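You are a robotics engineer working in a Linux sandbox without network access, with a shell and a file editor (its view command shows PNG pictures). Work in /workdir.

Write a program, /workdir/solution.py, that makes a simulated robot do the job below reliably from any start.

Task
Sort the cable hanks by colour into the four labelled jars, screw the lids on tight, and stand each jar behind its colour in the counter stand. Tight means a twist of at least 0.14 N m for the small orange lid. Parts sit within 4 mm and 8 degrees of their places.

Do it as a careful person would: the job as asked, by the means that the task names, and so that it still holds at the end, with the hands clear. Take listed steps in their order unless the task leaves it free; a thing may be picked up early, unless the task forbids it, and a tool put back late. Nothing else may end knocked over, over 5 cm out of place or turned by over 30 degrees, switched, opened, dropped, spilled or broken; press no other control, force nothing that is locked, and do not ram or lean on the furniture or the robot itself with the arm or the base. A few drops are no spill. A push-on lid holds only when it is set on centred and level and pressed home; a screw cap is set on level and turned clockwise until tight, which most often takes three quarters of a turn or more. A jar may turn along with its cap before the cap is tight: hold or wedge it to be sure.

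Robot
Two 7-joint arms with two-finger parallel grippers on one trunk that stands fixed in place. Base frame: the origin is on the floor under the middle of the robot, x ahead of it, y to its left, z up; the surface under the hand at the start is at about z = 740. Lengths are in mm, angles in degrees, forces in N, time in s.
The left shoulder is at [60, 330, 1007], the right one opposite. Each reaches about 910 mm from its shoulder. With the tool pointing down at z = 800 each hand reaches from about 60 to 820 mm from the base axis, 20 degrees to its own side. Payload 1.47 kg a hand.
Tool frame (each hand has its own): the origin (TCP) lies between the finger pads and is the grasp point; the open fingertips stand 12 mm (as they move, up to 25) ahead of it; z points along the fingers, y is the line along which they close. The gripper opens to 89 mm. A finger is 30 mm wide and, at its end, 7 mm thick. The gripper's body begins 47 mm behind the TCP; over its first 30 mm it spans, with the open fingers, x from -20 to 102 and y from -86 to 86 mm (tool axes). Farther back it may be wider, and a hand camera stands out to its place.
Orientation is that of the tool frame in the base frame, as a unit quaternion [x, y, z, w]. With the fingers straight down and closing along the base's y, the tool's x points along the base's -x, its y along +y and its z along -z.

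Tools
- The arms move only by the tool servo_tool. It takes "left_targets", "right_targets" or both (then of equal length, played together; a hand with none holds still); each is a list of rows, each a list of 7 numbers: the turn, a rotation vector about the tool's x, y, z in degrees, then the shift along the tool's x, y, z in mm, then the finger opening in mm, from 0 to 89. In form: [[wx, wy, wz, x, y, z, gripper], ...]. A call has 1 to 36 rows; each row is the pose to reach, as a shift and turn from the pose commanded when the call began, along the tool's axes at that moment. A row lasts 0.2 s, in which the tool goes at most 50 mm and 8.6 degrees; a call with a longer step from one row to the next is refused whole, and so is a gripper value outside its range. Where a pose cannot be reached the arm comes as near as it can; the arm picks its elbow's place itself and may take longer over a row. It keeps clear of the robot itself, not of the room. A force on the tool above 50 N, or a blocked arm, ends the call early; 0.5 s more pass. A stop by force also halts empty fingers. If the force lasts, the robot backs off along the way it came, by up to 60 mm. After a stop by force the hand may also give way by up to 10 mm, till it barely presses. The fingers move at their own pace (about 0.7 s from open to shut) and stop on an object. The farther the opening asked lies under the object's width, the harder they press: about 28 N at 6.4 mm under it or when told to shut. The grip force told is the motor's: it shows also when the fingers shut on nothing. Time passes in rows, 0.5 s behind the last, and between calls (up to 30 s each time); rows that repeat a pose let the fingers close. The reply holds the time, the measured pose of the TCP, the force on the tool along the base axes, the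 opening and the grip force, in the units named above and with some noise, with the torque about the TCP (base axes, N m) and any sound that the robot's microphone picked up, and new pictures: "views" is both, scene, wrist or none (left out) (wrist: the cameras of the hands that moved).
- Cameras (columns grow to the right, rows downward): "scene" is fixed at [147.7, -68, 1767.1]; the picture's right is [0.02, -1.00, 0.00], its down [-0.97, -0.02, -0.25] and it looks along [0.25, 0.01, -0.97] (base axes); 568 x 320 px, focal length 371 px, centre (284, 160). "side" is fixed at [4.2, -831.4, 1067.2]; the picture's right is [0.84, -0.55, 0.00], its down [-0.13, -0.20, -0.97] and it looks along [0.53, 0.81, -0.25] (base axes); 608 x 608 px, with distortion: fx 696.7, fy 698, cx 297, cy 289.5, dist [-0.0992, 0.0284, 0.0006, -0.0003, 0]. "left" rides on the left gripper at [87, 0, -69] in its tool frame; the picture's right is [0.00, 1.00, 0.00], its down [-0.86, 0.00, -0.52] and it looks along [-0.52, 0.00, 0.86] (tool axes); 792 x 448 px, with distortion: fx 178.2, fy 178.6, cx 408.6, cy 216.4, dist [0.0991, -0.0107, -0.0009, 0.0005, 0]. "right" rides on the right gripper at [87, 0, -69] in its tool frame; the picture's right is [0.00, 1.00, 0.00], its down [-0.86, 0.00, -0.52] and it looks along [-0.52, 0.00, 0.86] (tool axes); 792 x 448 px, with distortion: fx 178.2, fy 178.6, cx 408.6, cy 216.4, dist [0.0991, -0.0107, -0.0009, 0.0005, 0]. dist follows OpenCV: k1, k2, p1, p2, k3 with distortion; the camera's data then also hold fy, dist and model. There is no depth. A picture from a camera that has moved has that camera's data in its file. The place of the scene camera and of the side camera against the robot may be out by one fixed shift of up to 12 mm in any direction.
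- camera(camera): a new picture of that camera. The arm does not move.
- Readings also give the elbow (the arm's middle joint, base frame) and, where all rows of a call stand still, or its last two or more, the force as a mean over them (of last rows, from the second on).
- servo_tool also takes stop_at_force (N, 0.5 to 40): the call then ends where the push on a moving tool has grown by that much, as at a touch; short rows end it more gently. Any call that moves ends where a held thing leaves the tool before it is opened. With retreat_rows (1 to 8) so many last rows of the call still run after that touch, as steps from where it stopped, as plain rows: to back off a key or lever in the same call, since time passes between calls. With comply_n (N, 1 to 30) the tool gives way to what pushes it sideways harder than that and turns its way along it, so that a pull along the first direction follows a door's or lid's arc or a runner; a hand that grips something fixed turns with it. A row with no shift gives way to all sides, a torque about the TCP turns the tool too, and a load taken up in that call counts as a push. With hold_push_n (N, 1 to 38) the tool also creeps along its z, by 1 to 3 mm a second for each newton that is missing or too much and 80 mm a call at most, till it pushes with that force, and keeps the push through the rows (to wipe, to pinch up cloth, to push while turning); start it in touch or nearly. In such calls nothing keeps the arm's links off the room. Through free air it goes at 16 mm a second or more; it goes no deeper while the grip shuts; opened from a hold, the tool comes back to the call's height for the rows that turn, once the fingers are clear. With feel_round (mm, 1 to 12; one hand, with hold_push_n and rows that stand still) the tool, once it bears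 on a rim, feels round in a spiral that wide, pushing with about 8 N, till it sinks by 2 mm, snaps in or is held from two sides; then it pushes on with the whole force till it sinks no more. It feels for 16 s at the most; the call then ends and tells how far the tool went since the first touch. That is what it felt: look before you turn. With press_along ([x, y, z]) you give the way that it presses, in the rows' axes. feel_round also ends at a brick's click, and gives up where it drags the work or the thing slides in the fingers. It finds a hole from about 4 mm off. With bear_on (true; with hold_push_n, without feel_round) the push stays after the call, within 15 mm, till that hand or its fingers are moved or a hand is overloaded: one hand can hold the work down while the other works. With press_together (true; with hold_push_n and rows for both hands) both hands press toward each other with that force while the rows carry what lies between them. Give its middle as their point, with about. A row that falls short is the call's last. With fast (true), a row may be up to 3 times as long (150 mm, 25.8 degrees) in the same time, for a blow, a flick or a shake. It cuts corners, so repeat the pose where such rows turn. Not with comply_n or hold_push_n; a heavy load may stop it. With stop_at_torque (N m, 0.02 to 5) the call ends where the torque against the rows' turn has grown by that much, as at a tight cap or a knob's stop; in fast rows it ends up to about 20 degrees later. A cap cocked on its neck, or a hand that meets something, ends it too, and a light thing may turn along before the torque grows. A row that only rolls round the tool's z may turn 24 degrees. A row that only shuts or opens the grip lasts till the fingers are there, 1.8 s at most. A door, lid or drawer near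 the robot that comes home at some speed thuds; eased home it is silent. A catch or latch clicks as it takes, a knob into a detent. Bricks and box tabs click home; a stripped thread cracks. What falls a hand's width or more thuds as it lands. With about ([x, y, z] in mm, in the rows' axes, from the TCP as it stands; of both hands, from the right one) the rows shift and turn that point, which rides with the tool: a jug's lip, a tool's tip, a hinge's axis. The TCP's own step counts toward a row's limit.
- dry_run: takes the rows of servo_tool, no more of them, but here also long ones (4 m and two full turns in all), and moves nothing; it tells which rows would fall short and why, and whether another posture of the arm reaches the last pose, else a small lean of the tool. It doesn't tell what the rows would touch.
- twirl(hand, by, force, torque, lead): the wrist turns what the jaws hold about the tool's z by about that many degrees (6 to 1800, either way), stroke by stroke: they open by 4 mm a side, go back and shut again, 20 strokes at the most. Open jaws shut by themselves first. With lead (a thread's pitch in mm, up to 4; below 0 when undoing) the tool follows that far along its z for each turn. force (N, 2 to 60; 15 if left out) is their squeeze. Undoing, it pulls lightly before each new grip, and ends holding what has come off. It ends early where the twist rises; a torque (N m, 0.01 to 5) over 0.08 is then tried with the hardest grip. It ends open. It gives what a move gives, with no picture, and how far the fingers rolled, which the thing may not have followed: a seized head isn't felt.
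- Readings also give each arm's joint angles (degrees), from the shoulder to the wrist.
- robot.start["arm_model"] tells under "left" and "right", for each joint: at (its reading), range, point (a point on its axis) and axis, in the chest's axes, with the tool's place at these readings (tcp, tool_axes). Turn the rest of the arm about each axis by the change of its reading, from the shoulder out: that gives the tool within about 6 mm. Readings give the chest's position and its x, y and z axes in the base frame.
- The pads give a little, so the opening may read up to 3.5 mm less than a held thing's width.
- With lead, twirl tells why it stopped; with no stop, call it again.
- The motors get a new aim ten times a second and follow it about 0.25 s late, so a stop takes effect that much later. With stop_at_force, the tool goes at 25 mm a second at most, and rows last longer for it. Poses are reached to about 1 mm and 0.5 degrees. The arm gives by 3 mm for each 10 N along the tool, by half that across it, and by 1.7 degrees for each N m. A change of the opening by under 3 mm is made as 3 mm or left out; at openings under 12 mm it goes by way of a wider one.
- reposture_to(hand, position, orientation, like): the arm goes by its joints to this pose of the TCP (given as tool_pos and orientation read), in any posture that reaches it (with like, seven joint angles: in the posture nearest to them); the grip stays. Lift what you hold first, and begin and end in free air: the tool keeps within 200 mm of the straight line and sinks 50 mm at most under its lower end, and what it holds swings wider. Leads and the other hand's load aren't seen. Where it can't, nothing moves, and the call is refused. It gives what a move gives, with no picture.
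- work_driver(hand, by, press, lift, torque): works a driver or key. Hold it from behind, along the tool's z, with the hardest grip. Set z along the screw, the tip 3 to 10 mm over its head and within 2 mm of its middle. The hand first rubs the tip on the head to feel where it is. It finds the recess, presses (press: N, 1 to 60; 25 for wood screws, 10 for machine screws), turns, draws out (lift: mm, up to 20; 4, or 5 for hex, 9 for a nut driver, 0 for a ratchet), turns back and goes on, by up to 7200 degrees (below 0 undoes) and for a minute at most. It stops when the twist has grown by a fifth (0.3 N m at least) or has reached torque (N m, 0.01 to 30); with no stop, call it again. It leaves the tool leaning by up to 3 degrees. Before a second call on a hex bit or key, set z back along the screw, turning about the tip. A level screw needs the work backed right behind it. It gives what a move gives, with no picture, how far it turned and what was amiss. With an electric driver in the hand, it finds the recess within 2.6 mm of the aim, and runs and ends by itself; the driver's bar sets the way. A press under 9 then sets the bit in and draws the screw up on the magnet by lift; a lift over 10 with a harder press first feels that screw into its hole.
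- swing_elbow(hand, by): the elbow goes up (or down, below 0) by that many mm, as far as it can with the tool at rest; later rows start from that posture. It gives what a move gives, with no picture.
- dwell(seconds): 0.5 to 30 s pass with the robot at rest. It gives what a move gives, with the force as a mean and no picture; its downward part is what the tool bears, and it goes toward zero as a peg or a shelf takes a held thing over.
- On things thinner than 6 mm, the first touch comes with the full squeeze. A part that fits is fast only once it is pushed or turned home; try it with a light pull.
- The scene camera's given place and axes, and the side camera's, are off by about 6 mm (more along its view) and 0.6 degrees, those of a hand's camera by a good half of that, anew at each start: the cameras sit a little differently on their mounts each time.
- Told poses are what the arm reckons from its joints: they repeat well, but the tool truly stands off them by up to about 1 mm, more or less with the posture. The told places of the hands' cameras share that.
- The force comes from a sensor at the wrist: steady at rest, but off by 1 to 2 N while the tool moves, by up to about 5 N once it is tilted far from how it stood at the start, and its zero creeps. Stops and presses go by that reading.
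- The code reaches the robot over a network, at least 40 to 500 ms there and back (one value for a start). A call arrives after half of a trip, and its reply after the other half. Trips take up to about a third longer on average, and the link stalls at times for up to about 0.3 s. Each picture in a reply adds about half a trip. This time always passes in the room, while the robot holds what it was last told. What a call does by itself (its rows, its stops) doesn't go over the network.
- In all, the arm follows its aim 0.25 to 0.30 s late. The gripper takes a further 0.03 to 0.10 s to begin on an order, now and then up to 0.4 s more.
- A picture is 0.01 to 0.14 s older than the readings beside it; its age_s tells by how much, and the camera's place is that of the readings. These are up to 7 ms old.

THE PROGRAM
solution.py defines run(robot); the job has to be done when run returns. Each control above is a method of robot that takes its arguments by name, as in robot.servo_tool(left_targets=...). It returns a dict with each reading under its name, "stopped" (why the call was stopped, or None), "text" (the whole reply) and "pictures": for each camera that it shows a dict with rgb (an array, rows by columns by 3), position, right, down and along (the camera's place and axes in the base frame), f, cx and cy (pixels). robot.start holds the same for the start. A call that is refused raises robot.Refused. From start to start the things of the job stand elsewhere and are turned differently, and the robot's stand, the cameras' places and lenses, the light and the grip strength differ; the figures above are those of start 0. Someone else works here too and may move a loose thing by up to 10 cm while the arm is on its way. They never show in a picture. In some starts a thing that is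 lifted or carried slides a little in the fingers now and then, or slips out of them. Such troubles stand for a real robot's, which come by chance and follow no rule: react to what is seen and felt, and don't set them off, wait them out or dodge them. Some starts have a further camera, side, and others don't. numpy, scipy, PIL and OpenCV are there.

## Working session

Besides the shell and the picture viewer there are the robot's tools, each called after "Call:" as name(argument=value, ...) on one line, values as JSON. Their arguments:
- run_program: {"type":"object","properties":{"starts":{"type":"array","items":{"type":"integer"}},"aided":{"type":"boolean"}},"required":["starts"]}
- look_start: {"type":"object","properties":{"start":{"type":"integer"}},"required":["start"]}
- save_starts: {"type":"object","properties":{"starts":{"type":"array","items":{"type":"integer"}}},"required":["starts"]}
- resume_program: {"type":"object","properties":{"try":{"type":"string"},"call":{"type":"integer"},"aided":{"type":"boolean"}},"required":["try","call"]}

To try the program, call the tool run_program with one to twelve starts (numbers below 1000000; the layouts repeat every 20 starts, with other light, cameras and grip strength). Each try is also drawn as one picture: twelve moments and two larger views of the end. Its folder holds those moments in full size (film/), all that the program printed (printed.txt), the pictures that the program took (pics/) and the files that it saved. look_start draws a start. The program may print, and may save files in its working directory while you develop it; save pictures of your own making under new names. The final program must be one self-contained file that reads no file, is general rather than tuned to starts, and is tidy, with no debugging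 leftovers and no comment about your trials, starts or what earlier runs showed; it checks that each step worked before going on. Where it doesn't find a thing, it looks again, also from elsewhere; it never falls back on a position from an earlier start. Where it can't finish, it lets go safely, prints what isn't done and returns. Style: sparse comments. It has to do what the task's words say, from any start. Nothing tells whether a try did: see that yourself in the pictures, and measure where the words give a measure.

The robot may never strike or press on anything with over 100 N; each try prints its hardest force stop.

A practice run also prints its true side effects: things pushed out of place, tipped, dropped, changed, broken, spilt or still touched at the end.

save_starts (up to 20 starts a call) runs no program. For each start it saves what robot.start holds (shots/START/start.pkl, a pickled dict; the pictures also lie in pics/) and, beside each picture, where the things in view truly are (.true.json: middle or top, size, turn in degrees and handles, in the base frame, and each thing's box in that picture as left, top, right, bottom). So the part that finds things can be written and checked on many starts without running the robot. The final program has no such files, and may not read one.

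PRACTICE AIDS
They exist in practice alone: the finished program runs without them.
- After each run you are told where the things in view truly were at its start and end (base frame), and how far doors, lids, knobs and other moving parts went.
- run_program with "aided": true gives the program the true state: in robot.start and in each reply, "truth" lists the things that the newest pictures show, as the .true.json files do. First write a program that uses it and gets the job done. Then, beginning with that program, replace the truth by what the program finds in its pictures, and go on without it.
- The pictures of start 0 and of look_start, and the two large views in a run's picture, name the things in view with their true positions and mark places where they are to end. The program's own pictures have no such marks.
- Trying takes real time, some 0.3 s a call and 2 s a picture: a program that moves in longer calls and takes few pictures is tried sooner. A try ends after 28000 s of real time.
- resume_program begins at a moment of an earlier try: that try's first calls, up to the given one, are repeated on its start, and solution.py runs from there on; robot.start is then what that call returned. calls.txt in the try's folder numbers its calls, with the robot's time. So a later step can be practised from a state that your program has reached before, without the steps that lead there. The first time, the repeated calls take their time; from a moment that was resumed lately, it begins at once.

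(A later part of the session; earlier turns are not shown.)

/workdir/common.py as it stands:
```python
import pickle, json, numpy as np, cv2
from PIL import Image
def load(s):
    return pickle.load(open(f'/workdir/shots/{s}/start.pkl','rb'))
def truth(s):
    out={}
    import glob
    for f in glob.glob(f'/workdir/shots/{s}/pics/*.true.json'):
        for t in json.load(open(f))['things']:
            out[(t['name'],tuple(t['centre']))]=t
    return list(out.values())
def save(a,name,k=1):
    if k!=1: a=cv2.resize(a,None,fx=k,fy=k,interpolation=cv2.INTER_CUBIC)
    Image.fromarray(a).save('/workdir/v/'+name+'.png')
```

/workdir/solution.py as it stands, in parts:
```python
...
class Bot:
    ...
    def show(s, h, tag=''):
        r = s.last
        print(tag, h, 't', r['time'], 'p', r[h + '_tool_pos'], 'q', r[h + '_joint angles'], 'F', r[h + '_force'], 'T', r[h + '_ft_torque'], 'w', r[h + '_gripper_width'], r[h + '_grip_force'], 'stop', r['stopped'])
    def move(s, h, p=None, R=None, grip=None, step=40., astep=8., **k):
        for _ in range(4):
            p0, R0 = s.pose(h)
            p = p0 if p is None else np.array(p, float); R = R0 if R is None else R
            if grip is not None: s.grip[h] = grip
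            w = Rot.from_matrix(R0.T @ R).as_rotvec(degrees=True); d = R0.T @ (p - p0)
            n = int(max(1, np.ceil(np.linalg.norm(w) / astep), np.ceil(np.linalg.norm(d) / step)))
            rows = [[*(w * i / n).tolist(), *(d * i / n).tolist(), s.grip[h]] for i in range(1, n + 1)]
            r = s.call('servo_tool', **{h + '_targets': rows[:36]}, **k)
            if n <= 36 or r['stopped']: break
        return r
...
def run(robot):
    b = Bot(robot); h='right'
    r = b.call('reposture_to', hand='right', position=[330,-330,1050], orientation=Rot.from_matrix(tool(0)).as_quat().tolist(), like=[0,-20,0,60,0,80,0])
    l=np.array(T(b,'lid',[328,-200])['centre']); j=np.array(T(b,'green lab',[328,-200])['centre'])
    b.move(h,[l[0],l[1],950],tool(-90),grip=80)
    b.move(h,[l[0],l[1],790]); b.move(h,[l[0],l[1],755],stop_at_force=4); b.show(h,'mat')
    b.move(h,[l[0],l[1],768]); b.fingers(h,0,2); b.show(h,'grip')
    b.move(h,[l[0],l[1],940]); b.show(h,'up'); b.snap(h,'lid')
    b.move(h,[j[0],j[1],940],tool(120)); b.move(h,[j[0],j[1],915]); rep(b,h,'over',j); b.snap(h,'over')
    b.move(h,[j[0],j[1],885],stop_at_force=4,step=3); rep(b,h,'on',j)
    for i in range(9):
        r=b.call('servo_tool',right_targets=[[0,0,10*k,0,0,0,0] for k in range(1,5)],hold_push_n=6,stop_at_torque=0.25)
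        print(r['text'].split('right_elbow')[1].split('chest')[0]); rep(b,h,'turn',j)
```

Call:
run_program(starts=[0], aided=true)

```text
start 0: the program ran to its end; ended at 47 s after 43 calls; force stops 0; side effects: jar lid is still touched; picture: runs/005_start0/film.png
truly, at the start (base frame, mm): white labelled jar middle [473.0, -260.0, 818.0], turned -90.0 degrees; white cable hank middle [444.0, 255.0, 762.0], turned 94.0 degrees; white cable hank middle [506.0, -385.0, 762.0], turned 94.0 degrees; pink labelled jar middle [473.0, 130.0, 818.0], turned -65.0 degrees; pink cable hank middle [320.0, 255.0, 762.0], turned 94.0 degrees; pink cable hank middle [382.0, -385.0, 762.0], turned 94.0 degrees; green labelled jar middle [418.0, -165.0, 818.0], turned -40.0 degrees; green cable hank middle [506.0, 255.0, 762.0], turned 94.0 degrees; green cable hank middle [320.0, -385.0, 762.0], turned 94.0 degrees; blue labelled jar middle [418.0, 35.0, 818.0], turned -15.0 degrees; blue cable hank middle [382.0, 255.0, 762.0], turned 94.0 degrees; blue cable hank middle [444.0, -385.0, 762.0], turned 94.0 degrees; small orange lid middle [328.0, 70.0, 756.0], turned 90.0 degrees; small orange lid middle [328.0, -20.0, 756.0], turned 120.0 degrees; small orange lid middle [316.0, -126.0, 756.0], turned 83.0 degrees; small orange lid middle [328.0, -200.0, 756.0], turned -180.0 degrees
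truly, at the end (base frame, mm): white labelled jar middle [473.0, -260.0, 818.0], turned -90.0 degrees; white cable hank middle [444.0, 255.0, 762.0], turned 94.0 degrees; white cable hank middle [506.0, -385.0, 762.0], turned 94.0 degrees; pink labelled jar middle [473.0, 130.0, 818.0], turned -65.0 degrees; pink cable hank middle [320.0, 255.0, 762.0], turned 94.0 degrees; pink cable hank middle [382.0, -385.0, 762.0], turned 94.0 degrees; green labelled jar middle [418.0, -165.0, 818.0], turned -40.0 degrees; green cable hank middle [506.0, 255.0, 762.0], turned 94.0 degrees; green cable hank middle [320.0, -385.0, 762.0], turned 94.0 degrees; blue labelled jar middle [418.0, 35.0, 818.0], turned -15.0 degrees; blue cable hank middle [382.0, 255.0, 762.0], turned 94.0 degrees; blue cable hank middle [444.0, -385.0, 762.0], turned 94.0 degrees; small orange lid middle [328.0, 70.0, 756.0], turned 90.0 degrees; small orange lid middle [328.0, -20.0, 756.0], turned 120.0 degrees; small orange lid middle [316.0, -126.0, 756.0], turned 83.0 degrees; small orange lid middle [405.0, -174.0, 918.0], turned 57.0 degrees
approached as far as the arm can: row 1 (row 1: joint 2, 7 at its end (1 is at the shoulder); short by 0.0 mm and 10.0 degrees)
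right joints allow a turn about the tool's z of: [0.0, -360.0]

turn right t 35.8 p [404.7, -173.7, 930.8] q [-96.1, -115.5, 46.0, 129.0, 83.6, 139.6, 175.1] F [-0.1, 0.1, -0.1] T [-0.02, 0.0, 0.0] w 58.9 27.9 stop None
     lid [405.0, -174.0, 918.0] 57.0 1 jar [418.0, -165.0, 818.0] -40.0 0 F [0.0, 0.2, -0.1] [-0.03, 0.0, 0.0]
: [127.0, -55.0, 914.1]
right hand out of reach, approached as far as the arm can: row 1 (row 1: joint 2, 7 at its end (1 is at the shoulder); short by 0.0 mm and 10.0 degrees)
right joints allow a turn about the tool's z of: [0.0, -360.0]

turn right t 38.2 p [404.7, -173.7, 930.8] q [-96.1, -115.5, 46.0, 129.0, 83.6, 139.6, 175.1] F [-0.3, 0.2, -0.1] T [-0.02, -0.05, 0.0] w 58.9 27.8 stop None
     lid [405.0, -174.0, 918.0] 57.0 1 jar [418.0, -165.0, 818.0] -40.0 0 F [-0.1, 0.2, -0.1] [-0.03, -0.02, 0.0]
: [127.0, -55.0, 914.1]
right hand out of reach, approached as far as the arm can: row 1 (row 1: joint 2, 7 at its end (1 is at the shoulder); short by 0.0 mm and 10.0 degrees)
right joints allow a turn about the tool's z of: [0.0, -360.0]

turn right t 40.5 p [404.7, -173.7, 930.8] q [-96.1, -115.5, 46.0, 129.0, 83.6, 139.6, 175.1] F [0.0, 0.3, 0.1] T [-0.04, 0.0, 0.01] w 58.9 27.6 stop None
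     lid [405.0, -174.0, 918.0] 57.0 1 jar [418.0, -165.0, 818.0] -40.0 0 F [-0.1, 0.3, -0.1] [-0.04, -0.02, 0.0]
: [127.0, -55.0, 914.1]
right hand out of reach, approached as far as the arm can: row 1 (row 1: joint 2, 7 at its end (1 is at the shoulder); short by 0.0 mm and 10.0 degrees)
right joints allow a turn about the tool's z of: [0.0, -360.0]

turn right t 42.9 p [404.7, -173.7, 930.8] q [-96.1, -115.5, 46.0, 129.0, 83.6, 139.6, 175.1] F [-0.1, 0.1, -0.1] T [0.0, -0.02, 0.0] w 58.9 27.8 stop None
     lid [405.0, -174.0, 918.0] 57.0 1 jar [418.0, -165.0, 818.0] -40.0 0 F [-0.1, 0.1, 0.0] [-0.02, -0.01, 0.0]
: [127.0, -55.0, 914.1]
right hand out of reach, approached as far as the arm can: row 1 (row 1: joint 2, 7 at its end (1 is at the shoulder); short by 0.0 mm and 10.0 degrees)
right joints allow a turn about the tool's z of: [0.0, -360.0]

turn right t 45.1 p [404.7, -173.7, 930.8] q [-96.1, -115.5, 46.0, 129.0, 83.6, 139.6, 175.1] F [0.0, 0.4, -0.1] T [-0.06, 0.0, 0.0] w 58.9 28.0 stop None
     lid [405.0, -174.0, 918.0] 57.0 1 jar [418.0, -165.0, 818.0] -40.0 0 F [0.1, 0.1, -0.1] [-0.01, 0.01, 0.0]
```

```bash
cd /workdir; d=$(ls -d runs/* | tail -1); cut -c1-400 $d/printed.txt
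```

```text
mat right t 11.4 p [328.5, -199.6, 763.8] q [54.2, -5.3, -30.1, 163.8, -7.3, 21.0, 121.0] F [-0.5, -1.4, 2.2] T [-0.01, -0.09, -0.03] w 80.0 0.3 stop stopped in row 1 (right hand): the force on the tool changed by as much as was asked; the commanded pose now lies on the row's line, as far along as the tool got
grip right t 13.8 p [328.0, -200.7, 769.5] q [53.2, -7.1, -29.7, 163.9, -9.2, 22.5, 122.2] F [-1.1, -0.8, 3.8] T [0.03, 0.03, 0.0] w 58.9 28.0 stop None
up right t 15.5 p [327.3, -200.1, 938.8] q [48.5, -35.6, -20.5, 151.5, -13.3, 62.9, 127.7] F [0.0, 0.1, 0.3] T [0.0, -0.01, -0.01] w 58.9 27.4 stop None
over right t 20.9 p [404.3, -172.5, 937.5] q [-97.9, -115.7, 44.0, 128.4, 83.8, 141.5, 175.3] F [-0.3, 0.2, -0.1] T [-0.03, -0.03, 0.0] w 58.9 27.4 stop None
     lid [405.0, -173.0, 925.0] 56.0 1 jar [418.0, -165.0, 818.0] -40.0 0 F [-0.1, 0.3, -0.3] [-0.05, -0.02, 0.0]
on right t 24.2 p [404.6, -172.9, 929.6] q [-95.9, -115.7, 46.1, 129.1, 83.8, 139.6, 175.4] F [-0.1, 0.2, -0.1] T [-0.03, -0.01, 0.0] w 58.9 27.5 stop None
     lid [405.0, -173.0, 917.0] 57.0 1 jar [418.0, -165.0, 818.0] -40.0 0 F [-0.1, 0.0, 0.1] [0.01, -0.01, 0.0]
: [127.0, -55.0, 914.1]
right hand out of reach, approached as far as the arm can: row 1 (row 1: joint 2, 7 at its end (1 is at the shoulder); short by 0.0 mm and 10.0 degrees)
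right joints allow a turn about the tool's z of: [0.0, -360.0]

turn right t 26.5 p [404.7, -173.7, 930.9] q [-96.1, -115.5, 46.0, 129.0, 83.6, 139.6, 175.1] F [-0.1, 0.1, 0.1] T [-0.02, -0.02, 0.0] w 58.9 28.0 stop None
     lid [405.0, -174.0, 918.0] 57.0 1 jar [418.0, -165.0, 818.0] -40.0 0 F [-0.1, 0.0, 0.1] [0.01, -0.01, 0.0]
: [127.0, -55.0, 914.1]
right hand out of reach, approached as far as the arm can: row 1 (row 1: joint 2, 7 at its end (1 is at the shoulder); short by 0.0 mm and 10.0 degrees)
right joints allow a turn about the tool's z of: [0.0, -360.0]

turn right t 28.8 p [404.7, -173.7, 930.8] q [-96.1, -115.5, 46.0, 129.0, 83.6, 139.6, 175.1] F [-0.1, 0.2, 0.2] T [-0.03, -0.01, 0.0] w 58.9 27.3 stop None
     lid [405.0, -174.0, 918.0] 57.0 1 jar [418.0, -165.0, 818.0] -40.0 0 F [-0.1, 0.0, 0.1] [0.0, -0.02, 0.0]
: [127.0, -55.0, 914.1]
right hand out of reach, approached as far as the arm can: row 1 (row 1: joint 2, 7 at its end (1 is at the shoulder); short by 0.0 mm and 10.0 degrees)
right joints allow a turn about the tool's z of: [0.0, -360.0]

turn right t 31.1 p [404.7, -173.7, 930.8] q [-96.1, -115.5, 46.0, 129.0, 83.6, 139.6, 175.1] F [0.1, 0.1, 0.1] T [-0.02, 0.01, 0.0] w 58.9 28.0 stop None
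     lid [405.0, -174.0, 918.0] 57.0 1 jar [418.0, -165.0, 818.0] -40.0 0 F [0.0, 0.1, 0.0] [-0.02, 0.0, 0.0]
: [127.0, -55.0, 914.1]
right hand out of reach, approached as far as the arm can: row 1 (row 1: joint 2, 7 at its end (1 is at the shoulder); short by 0.0 mm and 10.0 degrees)
right joints allow a turn about the tool's z of: [0.0, -360.0]

turn right t 33.5 p [404.7, -173.7, 930.8] q [-96.1, -115.5, 46.0, 129.0, 83.6, 139.6, 175.1] F [0.0, 0.1, 0.0] T [-0.01, 0.0, 0.0] w 58.9 27.3 stop None
     lid [405.0, -174.0, 918.0] 57.0 1 jar [418.0, -165.0, 818.0] -40.0 0 F [0.0, 0.0, 0.1] [0.0, 0.01, 0.0]
: [127.0, -55.0, 914.1]
right hand out of reach, approached as far as the arm can: row 1 (row 1: joint 2, 7 at its end (1 is at the shoulder); short by 0.0 mm and 10.0 degrees)
right joints allow a turn about the tool's z of: [0.0, -360.0]

turn right t 35.8 p [404.7, -173.7, 930.8] q [-96.1, -115.5, 46.0, 129.0, 83.6, 139.6, 175.1] F [-0.1, 0.1, -0.1] T [-0.02, 0.0, 0.0] w 58.9 27.9 stop None
     lid [405.0, -174.0, 918.0] 57.0 1 jar [418.0, -165.0, 818.0] -40.0 0 F [0.0, 0.2, -0.1] [-0.03, 0.0, 0.0]
: [127.0, -55.0, 914.1]
right hand out of reach, approached as far as the arm can: row 1 (row 1: joint 2, 7 at its end (1 is at the shoulder); short by 0.0 mm and 10.0 degrees)
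right joints allow a turn about the tool's z of: [0.0, -360.0]

turn right t 38.2 p [404.7, -173.7, 930.8] q [-96.1, -115.5, 46.0, 129.0, 83.6, 139.6, 175.1] F [-0.3, 0.2, -0.1] T [-0.02, -0.05, 0.0] w 58.9 27.8 stop None
     lid [405.0, -174.0, 918.0] 57.0 1 jar [418.0, -165.0, 818.0] -40.0 0 F [-0.1, 0.2, -0.1] [-0.03, -0.02, 0.0]
: [127.0, -55.0, 914.1]
right hand out of reach, approached as far as the arm can: row 1 (row 1: joint 2, 7 at its end (1 is at the shoulder); short by 0.0 mm and 10.0 degrees)
right joints allow a turn about the tool's z of: [0.0, -360.0]

turn right t 40.5 p [404.7, -173.7, 930.8] q [-96.1, -115.5, 46.0, 129.0, 83.6, 139.6, 175.1] F [0.0, 0.3, 0.1] T [-0.04, 0.0, 0.01] w 58.9 27.6 stop None
     lid [405.0, -174.0, 918.0] 57.0 1 jar [418.0, -165.0, 818.0] -40.0 0 F [-0.1, 0.3, -0.1] [-0.04, -0.02, 0.0]
: [127.0, -55.0, 914.1]
right hand out of reach, approached as far as the arm can: row 1 (row 1: joint 2, 7 at its end (1 is at the shoulder); short by 0.0 mm and 10.0 degrees)
right joints allow a turn about the tool's z of: [0.0, -360.0]

turn right t 42.9 p [404.7, -173.7, 930.8] q [-96.1, -115.5, 46.0, 129.0, 83.6, 139.6, 175.1] F [-0.1, 0.1, -0.1] T [0.0, -0.02, 0.0] w 58.9 27.8 stop None
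     lid [405.0, -174.0, 918.0] 57.0 1 jar [418.0, -165.0, 818.0] -40.0 0 F [-0.1, 0.1, 0.0] [-0.02, -0.01, 0.0]
: [127.0, -55.0, 914.1]
right hand out of reach, approached as far as the arm can: row 1 (row 1: joint 2, 7 at its end (1 is at the shoulder); short by 0.0 mm and 10.0 degrees)
right joints allow a turn about the tool's z of: [0.0, -360.0]

turn right t 45.1 p [404.7, -173.7, 930.8] q [-96.1, -115.5, 46.0, 129.0, 83.6, 139.6, 175.1] F [0.0, 0.4, -0.1] T [-0.06, 0.0, 0.0] w 58.9 28.0 stop None
     lid [405.0, -174.0, 918.0] 57.0 1 jar [418.0, -165.0, 818.0] -40.0 0 F [0.1, 0.1, -0.1] [-0.01, 0.01, 0.0]
```

```bash
cd /workdir; cat > base.py <<'E'
import numpy as np, cv2, pickle
from scipy.spatial.transform import Rotation as Rot
LOG = open('log.txt', 'w')
def log(*a):
    print(*a, file=LOG, flush=True)
def rz(a): return Rot.from_euler('z', a, degrees=True).as_matrix()
def ry(a): return Rot.from_euler('y', a, degrees=True).as_matrix()
def rx(a): return Rot.from_euler('x', a, degrees=True).as_matrix()
DOWN = np.diag([1., -1., -1.])   # fingers down, camera toward +x

def tool(heading, tilt=0., roll=0.):
    """camera side toward heading; fingers swung toward heading by tilt"""
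    return rz(heading) @ ry(-tilt) @ DOWN @ rz(roll)
def unit(a): return np.array([np.cos(np.radians(a)), np.sin(np.radians(a)), 0])

class Bot:
    def __init__(s, robot):
        s.r = robot; s.last = robot.start; s.grip = {h: 89. for h in ('left', 'right')}; s.n = 0
    def pose(s, h):
        return np.array(s.last[h + '_tool_pos'], float), Rot.from_quat(s.last[h + '_orientation']).as_matrix()
    def angles(s, h):
        p, R = s.pose(h)
        hd = np.degrees(np.arctan2(R[0, 1], -R[1, 1]))
        az = np.degrees(np.arctan2(p[1] - (330 if h == 'left' else -330), p[0] - 60))
        hd = (hd - az + 180) % 360 - 180 + az
        return hd, np.degrees(np.arctan2(R[:, 2] @ unit(hd), -R[2, 2]))
    def call(s, name, **k):
        r = getattr(s.r, name)(**k)
        if 'left_tool_pos' in r: s.last = r
        return r
    def show(s, h, tag=''):
        r = s.last
        extra=[l for l in r['text'].split('\n') if not any(l.startswith(a) for a in ('time','left_','right_','chest','left joints','right joints'))]
        log(tag, h[0], 't', r['time'], 'p', r[h + '_tool_pos'], np.round(s.angles(h),1), 'q', np.round(r[h + '_joint angles']).astype(int).tolist(), 'F', r[h + '_force'], 'T', r[h + '_ft_torque'], 'w', r[h + '_gripper_width'], r[h + '_grip_force'], [e[:150] for e in extra] or '')
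    def move(s, h, p=None, hd=None, tilt=None, grip=None, step=40., astep=8., **k):
        for _ in range(4):
            p0, R0 = s.pose(h); h0, t0 = s.angles(h)
            p = p0 if p is None else np.array(p, float); hd = h0 if hd is None else hd; tilt = t0 if tilt is None else tilt
            if grip is not None: s.grip[h] = grip
            n = int(max(1, np.ceil(np.hypot(hd - h0, tilt - t0) / astep), np.ceil(np.linalg.norm(p - p0) / step)))
            rows = [[*Rot.from_matrix(R0.T @ tool(h0 + (hd - h0) * i / n, t0 + (tilt - t0) * i / n)).as_rotvec(degrees=True).tolist(), *(R0.T @ (p - p0) * i / n).tolist(), s.grip[h]] for i in range(1, n + 1)]
            r = s.call('servo_tool', **{h + '_targets': rows[:36]}, **k)
            if n <= 36 or r['stopped']: break
        return r
    def fingers(s, h, g, n=1):
        s.grip[h] = g
        return s.call('servo_tool', **{h + '_targets': [[0, 0, 0, 0, 0, 0, g]] * n})
    def snap(s, cam, tag):
        r = s.r.camera(camera=cam)
        p = r['pictures'][cam]
        pickle.dump(dict(r), open(f'{s.n:03d}_{tag}_{cam}.pkl', 'wb')); s.n += 1
        return p
def T(b, name, near):
    c=[t for t in b.last['truth'] if name in t['name']]
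    return min(c,key=lambda t:np.linalg.norm(np.array(t['centre'])[:len(near)]-np.array(near)))
E
cat > exp3.py <<'E'
def rep(b,h,tag,j):
    b.show(h,tag); b.call('dwell',seconds=0.5)
    l=T(b,'lid',j); k=T(b,'jar',j)
    log('     lid',l['centre'],l['yaw'],l['tilt'],'jar',k['centre'],k['yaw'],k['tilt'], 'F',b.last[h+'_force'],b.last[h+'_ft_torque'])
def run(robot):
    b = Bot(robot); h='right'
    r = b.call('reposture_to', hand='right', position=[330,-330,1050], orientation=Rot.from_matrix(tool(0)).as_quat().tolist(), like=[0,-20,0,60,0,80,0])
    l=np.array(T(b,'lid',[328,-200])['centre']); j=np.array(T(b,'green lab',[328,-200])['centre'])
    b.move(h,[l[0],l[1],950],0,0,grip=80)
    b.move(h,[l[0],l[1],950],-90,0,grip=80)
    b.move(h,[l[0],l[1],790],-90,0)
    b.move(h,[l[0],l[1],771],-90,0); b.fingers(h,0,2); b.show(h,'grip')
    b.move(h,[l[0],l[1],940],-90,0); b.show(h,'up'); b.snap(h,'lid')
    b.move(h,[j[0],j[1],940],150,0); b.move(h,[j[0],j[1],915],150,0); rep(b,h,'over',j); b.snap(h,'over')
    d=j-np.array(T(b,'lid',j)['centre']); d[2]=0; p=b.pose(h)[0]+d;  b.move(h,p,150,0); rep(b,h,'over',j)
    b.move(h,[p[0],p[1],885],150,0,stop_at_force=4,step=3); rep(b,h,'on',j)
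    for i in range(8):
        r=b.call('servo_tool',right_targets=[[0,0,10*k,0,0,0,0] for k in range(1,4)],hold_push_n=6,stop_at_torque=0.25)
        rep(b,h,'turn',j)
    b.fingers(h,75,2); rep(b,h,'open',j); b.snap('side','a')
    b.move(h,None,140,0); b.fingers(h,0,2); rep(b,h,'regrip',j)
    for i in range(8):
        r=b.call('servo_tool',right_targets=[[0,0,10*k,0,0,0,0] for k in range(1,4)],hold_push_n=6 if i<4 else 20,stop_at_torque=0.25)
        rep(b,h,'turn',j)
    b.fingers(h,75,2); rep(b,h,'open',j); b.snap('side','a')
    b.move(h,[p[0],p[1],1000])
E
cat base.py exp3.py > solution.py
```

```text
(no output)
```

Call:
run_program(starts=[0], aided=true)

```text
start 0: the program ran to its end; ended at 87 s after 58 calls; force stops 0; side effects: none; picture: runs/006_start0/film.png
truly, at the start (base frame, mm): white labelled jar middle [473.0, -260.0, 818.0], turned -90.0 degrees; white cable hank middle [444.0, 255.0, 762.0], turned 94.0 degrees; white cable hank middle [506.0, -385.0, 762.0], turned 94.0 degrees; pink labelled jar middle [473.0, 130.0, 818.0], turned -65.0 degrees; pink cable hank middle [320.0, 255.0, 762.0], turned 94.0 degrees; pink cable hank middle [382.0, -385.0, 762.0], turned 94.0 degrees; green labelled jar middle [418.0, -165.0, 818.0], turned -40.0 degrees; green cable hank middle [506.0, 255.0, 762.0], turned 94.0 degrees; green cable hank middle [320.0, -385.0, 762.0], turned 94.0 degrees; blue labelled jar middle [418.0, 35.0, 818.0], turned -15.0 degrees; blue cable hank middle [382.0, 255.0, 762.0], turned 94.0 degrees; blue cable hank middle [444.0, -385.0, 762.0], turned 94.0 degrees; small orange lid middle [328.0, 70.0, 756.0], turned 90.0 degrees; small orange lid middle [328.0, -20.0, 756.0],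 turned 120.0 degrees; small orange lid middle [316.0, -126.0, 756.0], turned 83.0 degrees; small orange lid middle [328.0, -200.0, 756.0], turned -180.0 degrees
truly, at the end (base frame, mm): white labelled jar middle [473.0, -260.0, 818.0], turned -90.0 degrees; white cable hank middle [444.0, 255.0, 762.0], turned 94.0 degrees; white cable hank middle [506.0, -385.0, 762.0], turned 94.0 degrees; pink labelled jar middle [473.0, 130.0, 818.0], turned -65.0 degrees; pink cable hank middle [320.0, 255.0, 762.0], turned 94.0 degrees; pink cable hank middle [382.0, -385.0, 762.0], turned 94.0 degrees; green labelled jar middle [421.0, -162.0, 818.0], turned -74.0 degrees; green cable hank middle [506.0, 255.0, 762.0], turned 94.0 degrees; green cable hank middle [320.0, -385.0, 762.0], turned 94.0 degrees; blue labelled jar middle [418.0, 35.0, 818.0], turned -15.0 degrees; blue cable hank middle [382.0, 255.0, 762.0], turned 94.0 degrees; blue cable hank middle [444.0, -385.0, 762.0], turned 94.0 degrees; small orange lid middle [328.0, 70.0, 756.0], turned 90.0 degrees; small orange lid middle [328.0, -20.0, 756.0], turned 120.0 degrees; small orange lid middle [316.0, -126.0, 756.0], turned 83.0 degrees; small orange lid middle [421.0, -162.0, 883.0], turned -60.0 degrees
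```

```bash
cd /workdir; d=$(ls -d runs/* | tail -1); cut -c1-330 $d/log.txt
```

```text
grip r t 13.3 p [328.9, -199.9, 771.4] [-89.8   0. ] q [61, -8, -39, 164, -13, 23, 125] F [-0.1, -0.2, 0.2] T [0.03, -0.01, 0.0] w 58.9 27.8 
up r t 15.0 p [327.1, -200.5, 939.7] [-89.8   0. ] q [56, -38, -27, 151, -18, 64, 132] F [-0.1, -0.1, 0.1] T [0.02, 0.0, 0.0] w 58.9 27.8 
over r t 22.9 p [418.0, -164.9, 914.5] [1.502e+02 1.000e-01] q [114, -59, -72, 132, -56, 81, -82] F [-0.1, 0.4, 0.2] T [-0.04, -0.02, 0.01] w 58.9 27.7 
     lid [418.0, -165.0, 900.0] 60.0 0 jar [418.0, -165.0, 818.0] -40.0 0 F [-0.1, 0.2, 0.1] [-0.03, -0.02, 0.0]
over r t 25.2 p [418.0, -165.1, 914.8] [150.1  -0.3] q [113, -59, -72, 133, -56, 81, -82] F [0.1, 0.2, 0.2] T [-0.02, 0.0, 0.0] w 58.9 27.8 
     lid [418.0, -165.0, 900.0] 60.0 0 jar [418.0, -165.0, 818.0] -40.0 0 F [-0.1, 0.1, 0.2] [-0.02, -0.02, 0.0]
on r t 28.2 p [418.1, -164.8, 902.7] [150.1   0.2] q [114, -59, -74, 133, -57, 79, -82] F [-0.3, 0.0, 0.2] T [-0.02, -0.03, 0.0] w 58.9 27.5 ["stopped in row 6 (right hand): the force on the tool changed by as much as was asked; the commanded pose now lies on the row's line, as far along as t"]
     lid [418.0, -165.0, 888.0] 60.0 0 jar [418.0, -165.0, 818.0] -40.0 0 F [-0.1, 0.0, 0.0] [-0.02, 0.01, 0.0]
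turn r t 30.7 p [418.7, -165.1, 902.2] [1.2e+02 1.0e-01] q [111, -52, -74, 134, -52, 74, -55] F [0.2, 0.0, 6.1] T [-0.01, 0.11, 0.01] w 58.9 28.1 
     lid [419.0, -165.0, 887.0] 30.0 0 jar [419.0, -165.0, 818.0] -46.0 0 F [0.0, 0.3, 6.0] [-0.04, 0.07, 0.0]
turn r t 33.2 p [418.7, -164.9, 901.9] [90.   0.1] q [108, -44, -74, 135, -46, 68, -29] F [0.3, 0.0, 3.6] T [-0.07, 0.04, 0.01] w 58.9 28.1 
     lid [419.0, -165.0, 887.0] 0.0 0 jar [419.0, -165.0, 818.0] -47.0 0 F [0.2, 0.1, 3.9] [-0.07, 0.03, 0.0]
turn r t 35.7 p [418.7, -165.1, 901.5] [60.1  0.1] q [104, -36, -73, 136, -40, 63, -4] F [-0.3, 0.9, 4.6] T [-0.06, 0.08, 0.03] w 58.9 27.7 
     lid [419.0, -165.0, 887.0] -30.0 0 jar [419.0, -165.0, 818.0] -47.0 0 F [0.1, 0.0, 4.7] [0.02, 0.09, 0.0]
turn r t 38.1 p [418.5, -165.2, 901.2] [29.9  0.4] q [99, -29, -70, 137, -32, 58, 20] F [-0.3, -0.1, 4.3] T [0.03, 0.07, 0.02] w 58.9 27.7 
     lid [419.0, -165.0, 886.0] -60.0 0 jar [419.0, -165.0, 818.0] -48.0 0 F [0.0, 0.2, 4.3] [-0.02, 0.05, 0.0]
turn r t 40.6 p [419.0, -165.1, 901.0] [0.1 0.2] q [92, -22, -65, 138, -25, 55, 44] F [-0.3, 0.5, 6.6] T [-0.03, 0.09, 0.01] w 58.9 27.7 
     lid [419.0, -165.0, 886.0] -90.0 0 jar [419.0, -165.0, 818.0] -48.0 0 F [-0.5, 0.5, 6.3] [-0.01, 0.04, 0.01]
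turn r t 43.0 p [418.9, -164.9, 900.7] [-30.1   0.1] q [85, -18, -58, 138, -19, 53, 70] F [-0.3, -0.5, 7.0] T [-0.09, 0.05, 0.02] w 58.9 27.9 
     lid [419.0, -165.0, 886.0] -120.0 0 jar [419.0, -165.0, 818.0] -49.0 0 F [-0.1, -0.4, 6.8] [-0.07, 0.08, 0.0]
turn r t 45.5 p [419.1, -164.8, 900.4] [-60.1   0. ] q [78, -15, -52, 138, -15, 52, 97] F [-0.4, -0.3, 6.2] T [-0.07, 0.09, 0.02] w 58.9 28.3 
     lid [419.0, -165.0, 885.0] -150.0 0 jar [419.0, -165.0, 818.0] -49.0 0 F [-0.3, -0.1, 6.4] [-0.09, 0.1, 0.02]
turn r t 48.0 p [419.5, -165.3, 900.1] [-90.2  -0.2] q [72, -13, -46, 138, -12, 51, 124] F [-0.1, 0.3, 6.6] T [-0.15, -0.04, 0.02] w 58.9 28.3 
     lid [419.0, -166.0, 885.0] 180.0 0 jar [419.0, -165.0, 818.0] -50.0 0 F [0.0, 0.4, 6.2] [-0.12, -0.04, 0.01]
open r t 50.9 p [419.4, -165.7, 900.4] [-90.3  -0.2] q [72, -13, -46, 138, -12, 51, 124] F [-0.1, 0.2, 0.3] T [-0.03, 0.0, 0.01] w 75.2 0.1 
     lid [419.0, -165.0, 885.0] 180.0 0 jar [419.0, -165.0, 818.0] -50.0 0 F [-0.1, 0.2, 0.2] [-0.02, -0.01, 0.0]
regrip r t 60.3 p [417.7, -164.9, 897.2] [140.3  -0.3] q [108, -43, -75, 136, -46, 66, -80] F [0.4, 0.0, 0.0] T [-0.01, 0.0, 0.01] w 58.9 28.1 
     lid [418.0, -165.0, 885.0] 180.0 1 jar [419.0, -165.0, 818.0] -50.0 1 F [0.1, 0.2, 0.0] [-0.02, -0.02, 0.01]
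turn r t 62.8 p [418.2, -164.9, 896.5] [110.1  -0.2] q [104, -35, -74, 136, -39, 61, -55] F [-0.4, -0.2, 6.8] T [-0.03, 0.23, 0.03] w 58.9 27.8 
     lid [419.0, -166.0, 885.0] 149.0 1 jar [419.0, -166.0, 818.0] -55.0 1 F [-0.5, 0.1, 6.4] [-0.05, 0.19, 0.0]
turn r t 65.2 p [418.7, -165.0, 896.2] [80.2 -0.1] q [100, -28, -71, 137, -31, 57, -31] F [-0.3, 0.0, 5.8] T [-0.05, 0.19, 0.01] w 58.9 28.0 
     lid [419.0, -166.0, 884.0] 119.0 0 jar [419.0, -166.0, 818.0] -56.0 0 F [-0.4, 0.0, 6.0] [-0.02, 0.16, 0.01]
turn r t 67.8 p [419.1, -164.7, 896.1] [50.2 -0.2] q [93, -21, -66, 138, -24, 54, -7] F [-0.9, -0.3, 6.8] T [0.06, 0.19, 0.03] w 58.9 28.2 
     lid [419.0, -165.0, 884.0] 89.0 0 jar [419.0, -166.0, 818.0] -59.0 0 F [-0.7, 0.0, 6.2] [0.0, 0.15, 0.01]
turn r t 70.4 p [418.7, -164.6, 895.9] [20.2  0. ] q [86, -17, -60, 138, -19, 52, 19] F [-0.8, 0.5, 6.0] T [-0.06, 0.03, 0.0] w 58.9 28.0 
     lid [418.0, -165.0, 884.0] 59.0 1 jar [419.0, -166.0, 818.0] -60.0 1 F [-0.3, -0.2, 6.0] [-0.02, 0.08, 0.0]
turn r t 72.8 p [421.5, -164.6, 894.4] [-9.9  0.3] q [80, -14, -54, 138, -15, 50, 46] F [-2.0, -2.7, 17.3] T [-0.19, 0.02, 0.02] w 58.9 27.3 
     lid [421.0, -165.0, 883.0] 29.0 1 jar [420.0, -165.0, 818.0] -61.0 1 F [-1.4, -2.7, 17.1] [-0.13, 0.03, 0.0]
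turn r t 75.3 p [421.0, -164.1, 892.3] [-39.6   0.3] q [74, -12, -48, 139, -12, 50, 74] F [-2.5, -2.3, 17.5] T [-0.14, 0.13, 0.02] w 58.9 27.8 
     lid [421.0, -164.0, 883.0] -1.0 1 jar [420.0, -165.0, 818.0] -62.0 1 F [-2.0, -2.0, 17.2] [-0.17, 0.11, 0.01]
turn r t 77.8 p [420.9, -164.0, 890.1] [-69.5   0. ] q [69, -11, -43, 139, -10, 49, 102] F [-1.8, -1.8, 16.8] T [-0.13, 0.06, 0.05] w 58.9 27.2 
     lid [421.0, -164.0, 883.0] -31.0 0 jar [420.0, -164.0, 818.0] -62.0 1 F [-1.6, -1.8, 16.2] [-0.06, 0.08, 0.01]
turn r t 80.6 p [421.3, -162.3, 887.3] [-99.7  -0.2] q [64, -10, -39, 139, -8, 48, 131] F [-0.9, 1.2, 16.5] T [0.02, 0.06, 0.08] w 58.4 27.1 
     lid [422.0, -162.0, 882.0] -60.0 0 jar [421.0, -162.0, 818.0] -74.0 0 F [-0.8, 1.0, 16.8] [0.02, 0.07, 0.01]
open r t 83.9 p [421.3, -162.4, 887.5] [-100.    -0.1] q [64, -10, -38, 139, -8, 48, 131] F [0.1, 0.1, -0.1] T [-0.01, 0.01, 0.0] w 75.6 0.2 
     lid [421.0, -162.0, 883.0] -60.0 0 jar [421.0, -162.0, 818.0] -74.0 0 F [0.1, 0.1, 0.1] [-0.02, 0.01, 0.0]
```

```bash
cd /workdir; cat > exp4.py <<'E'
def run(robot):
    b = Bot(robot); h='right'
    r = b.call('reposture_to', hand='right', position=[330,-330,1050], orientation=Rot.from_matrix(tool(0)).as_quat().tolist(), like=[0,-20,0,60,0,80,0])
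    p=[330,-420,930]
    b.move(h,p,-38.4,0,grip=89); b.show(h); b.snap('side','prof')
    b.move(h,p,51.6,0,grip=89); b.show(h); b.snap('side','front')
    b.fingers(h,59,2); b.snap('side','front'); b.snap(h,'w59')
    b.fingers(h,25,2); b.snap('side','front')
    b.move(h,p,-128.4,0,grip=70); b.show(h); b.snap('side','back')
    b.move(h,[330,-330,1000],0,0,grip=89)
    b.move(h,[400,-65,960],20,70); b.show(h); b.snap(h,'stand')
    b.move(h,[400,-65,820],10,60,grip=30); b.show(h); b.snap(h,'stand')
E
cat base.py exp4.py > solution.py
cat >> common.py <<'E'
from scipy.spatial.transform import Rotation as Rot
def project(p,X):
    X=np.asarray(X,float)-p['position']
    z=X@p['along']; x=X@p['right']/z; y=X@p['down']/z
    if 'dist' in p:
        k1,k2,p1,p2,k3=p['dist']; r=x*x+y*y; f=1+r*(k1+r*(k2+r*k3))
        x,y=x*f+2*p1*x*y+p2*(r+2*x*x),y*f+p1*(r+2*y*y)+2*p2*x*y
    return np.stack([p['cx']+p['f']*x,p['cy']+p.get('fy',p['f'])*y],-1)
def rect(p,O,U,V,ur,vr,s=0.5):
    u=np.arange(ur[0],ur[1],s); v=np.arange(vr[0],vr[1],s)
    X=np.array(O)+u[None,:,None]*np.array(U)+v[:,None,None]*np.array(V)
    uv=project(p,X).astype(np.float32)
    return cv2.remap(p['rgb'],uv[...,0],uv[...,1],cv2.INTER_CUBIC)
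def grid(im,ur,vr,s=0.5,step=20):
    im=im.copy(); o=im.copy()
    for u in range(int(np.ceil(ur[0]/step))*step,int(ur[1]),step):
        x=int((u-ur[0])/s); cv2.line(o,(x,0),(x,im.shape[0]),(255,255,0) if u else (255,0,0),1)
    for v in range(int(np.ceil(vr[0]/step))*step,int(vr[1]),step):
        y=int((v-vr[0])/s); cv2.line(o,(0,y),(im.shape[1],y),(255,255,0) if v else (255,0,0),1)
    im=cv2.addWeighted(im,.7,o,.3,0)
    for u in range(int(np.ceil(ur[0]/step))*step,int(ur[1]),step):
        cv2.putText(im,str(u),(int((u-ur[0])/s)+1,10),0,.33,(0,255,255))
    for v in range(int(np.ceil(vr[0]/step))*step,int(vr[1]),step):
        cv2.putText(im,str(v),(0,int((v-vr[0])/s)-1),0,.33,(0,255,255))
    return im
E
```

```text
(no output)
```

Call:
run_program(starts=[0])

```text
start 0: the program ran to its end; ended at 28 s after 17 calls; force stops 0; side effects: none; picture: runs/007_start0/film.png
truly, at the start (base frame, mm): white labelled jar middle [473.0, -260.0, 818.0], turned -90.0 degrees; white cable hank middle [444.0, 255.0, 762.0], turned 94.0 degrees; white cable hank middle [506.0, -385.0, 762.0], turned 94.0 degrees; pink labelled jar middle [473.0, 130.0, 818.0], turned -65.0 degrees; pink cable hank middle [320.0, 255.0, 762.0], turned 94.0 degrees; pink cable hank middle [382.0, -385.0, 762.0], turned 94.0 degrees; green labelled jar middle [418.0, -165.0, 818.0], turned -40.0 degrees; green cable hank middle [506.0, 255.0, 762.0], turned 94.0 degrees; green cable hank middle [320.0, -385.0, 762.0], turned 94.0 degrees; blue labelled jar middle [418.0, 35.0, 818.0], turned -15.0 degrees; blue cable hank middle [382.0, 255.0, 762.0], turned 94.0 degrees; blue cable hank middle [444.0, -385.0, 762.0], turned 94.0 degrees; small orange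 lid middle [328.0, 70.0, 756.0], turned 90.0 degrees; small orange lid middle [328.0, -20.0, 756.0], turned 120.0 degrees; small orange lid middle [316.0, -126.0, 756.0], turned 83.0 degrees; small orange lid middle [328.0, -200.0, 756.0], turned -180.0 degrees
truly, at the end (base frame, mm): white labelled jar middle [473.0, -260.0, 818.0], turned -90.0 degrees; white cable hank middle [444.0, 255.0, 762.0], turned 94.0 degrees; white cable hank middle [506.0, -385.0, 762.0], turned 94.0 degrees; pink labelled jar middle [473.0, 130.0, 818.0], turned -65.0 degrees; pink cable hank middle [320.0, 255.0, 762.0], turned 94.0 degrees; pink cable hank middle [382.0, -385.0, 762.0], turned 94.0 degrees; green labelled jar middle [418.0, -165.0, 818.0], turned -40.0 degrees; green cable hank middle [506.0, 255.0, 762.0], turned 94.0 degrees; green cable hank middle [320.0, -385.0, 762.0], turned 94.0 degrees; blue labelled jar middle [418.0, 35.0, 818.0], turned -15.0 degrees; blue cable hank middle [382.0, 255.0, 762.0], turned 94.0 degrees; blue cable hank middle [444.0, -385.0, 762.0], turned 94.0 degrees; small orange lid middle [328.0, 70.0, 756.0], turned 90.0 degrees; small orange lid middle [328.0, -20.0, 756.0], turned 120.0 degrees; small orange lid middle [316.0, -126.0, 756.0], turned 83.0 degrees; small orange lid middle [328.0, -200.0, 756.0], turned -180.0 degrees
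```

```bash
cd /workdir; d=$(ls -d runs/* | tail -1); cut -c1-330 $d/log.txt; python3 -c "
from common import *
import glob
fs=sorted(glob.glob('$d/*side.pkl')); print(fs)
L=[l for l in open('$d/log.txt')]
DOWN=np.diag([1.,-1,-1]); out=[]
for f,hd,ax in zip(fs,[-38.4,51.6,51.6,51.6,-128.4],[0,1,1,1,1]):
    p=pickle.load(open(f,'rb'))['pictures']['side']; R=Rot.from_euler('z',hd,degrees=True).as_matrix()@DOWN
    ur=(-130,130); vr=(-260,60)
    out.append(grid(rect(p,[330,-420,930],R[:,ax],R[:,2],ur,vr),ur,vr))
save(np.vstack([np.hstack(out[:3]),np.hstack(out[3:]+out[:1])]),'a')
p=pickle.load(open('runs/003_start0/006_stand_right.pkl','rb'))['pictures']['right']
a=grid(rect(p,[0,0,778],[0,-1,0],[-1,0,0],(-110,240),(-620,-460),.25),(-110,240),(-620,-460),.25)
a2=grid(rect(p,[0,0,748],[0,-1,0],[-1,0,0],(-110,240),(-620,-460),.25),(-110,240),(-620,-460),.25)
p=pickle.load(open(sorted(glob.glob('$d/*stand*'))[1],'rb'))['pictures']['right']
a3=grid(rect(p,[510,0,0],[0,-1,0],[0,0,-1],(-110,240),(-800,-730),.25),(-110,240),(-800,-730),.25)
save(np.vstack([a,a2,a3]),'b')
"
```

```text
 r t 6.0 p [330.5, -419.5, 930.2] [-38.3  -0.2] q [47, -63, -53, 151, -46, 82, 62] F [-0.4, -0.3, -0.2] T [0.04, -0.05, 0.01] w 88.8 0.1 
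 r t 9.4 p [329.9, -419.9, 929.9] [51.6  0. ] q [60, -80, -56, 149, -56, 98, -17] F [0.0, 0.0, -0.2] T [0.0, 0.0, 0.01] w 88.8 0.0 
 r t 18.7 p [329.9, -420.0, 929.9] [-128.6    0.3] q [29, -48, -42, 153, -32, 70, 139] F [0.2, 0.0, 0.0] T [-0.01, 0.02, 0.0] w 70.0 0.1 
 r t 25.8 p [401.1, -66.4, 959.4] [19.5 69.7] q [86, -34, -42, 163, -130, 49, 129] F [-0.2, 0.8, 0.6] T [-0.02, 0.07, -0.04] w 88.8 0.1 
 r t 27.6 p [400.9, -64.9, 819.7] [10.3 60.4] q [98, 6, -47, 154, -128, 42, 164] F [-0.1, 0.1, 0.4] T [0.03, 0.05, 0.03] w 29.6 0.0 
['runs/007_start0/000_prof_side.pkl', 'runs/007_start0/001_front_side.pkl', 'runs/007_start0/002_front_side.pkl', 'runs/007_start0/004_front_side.pkl', 'runs/007_start0/005_back_side.pkl']
```

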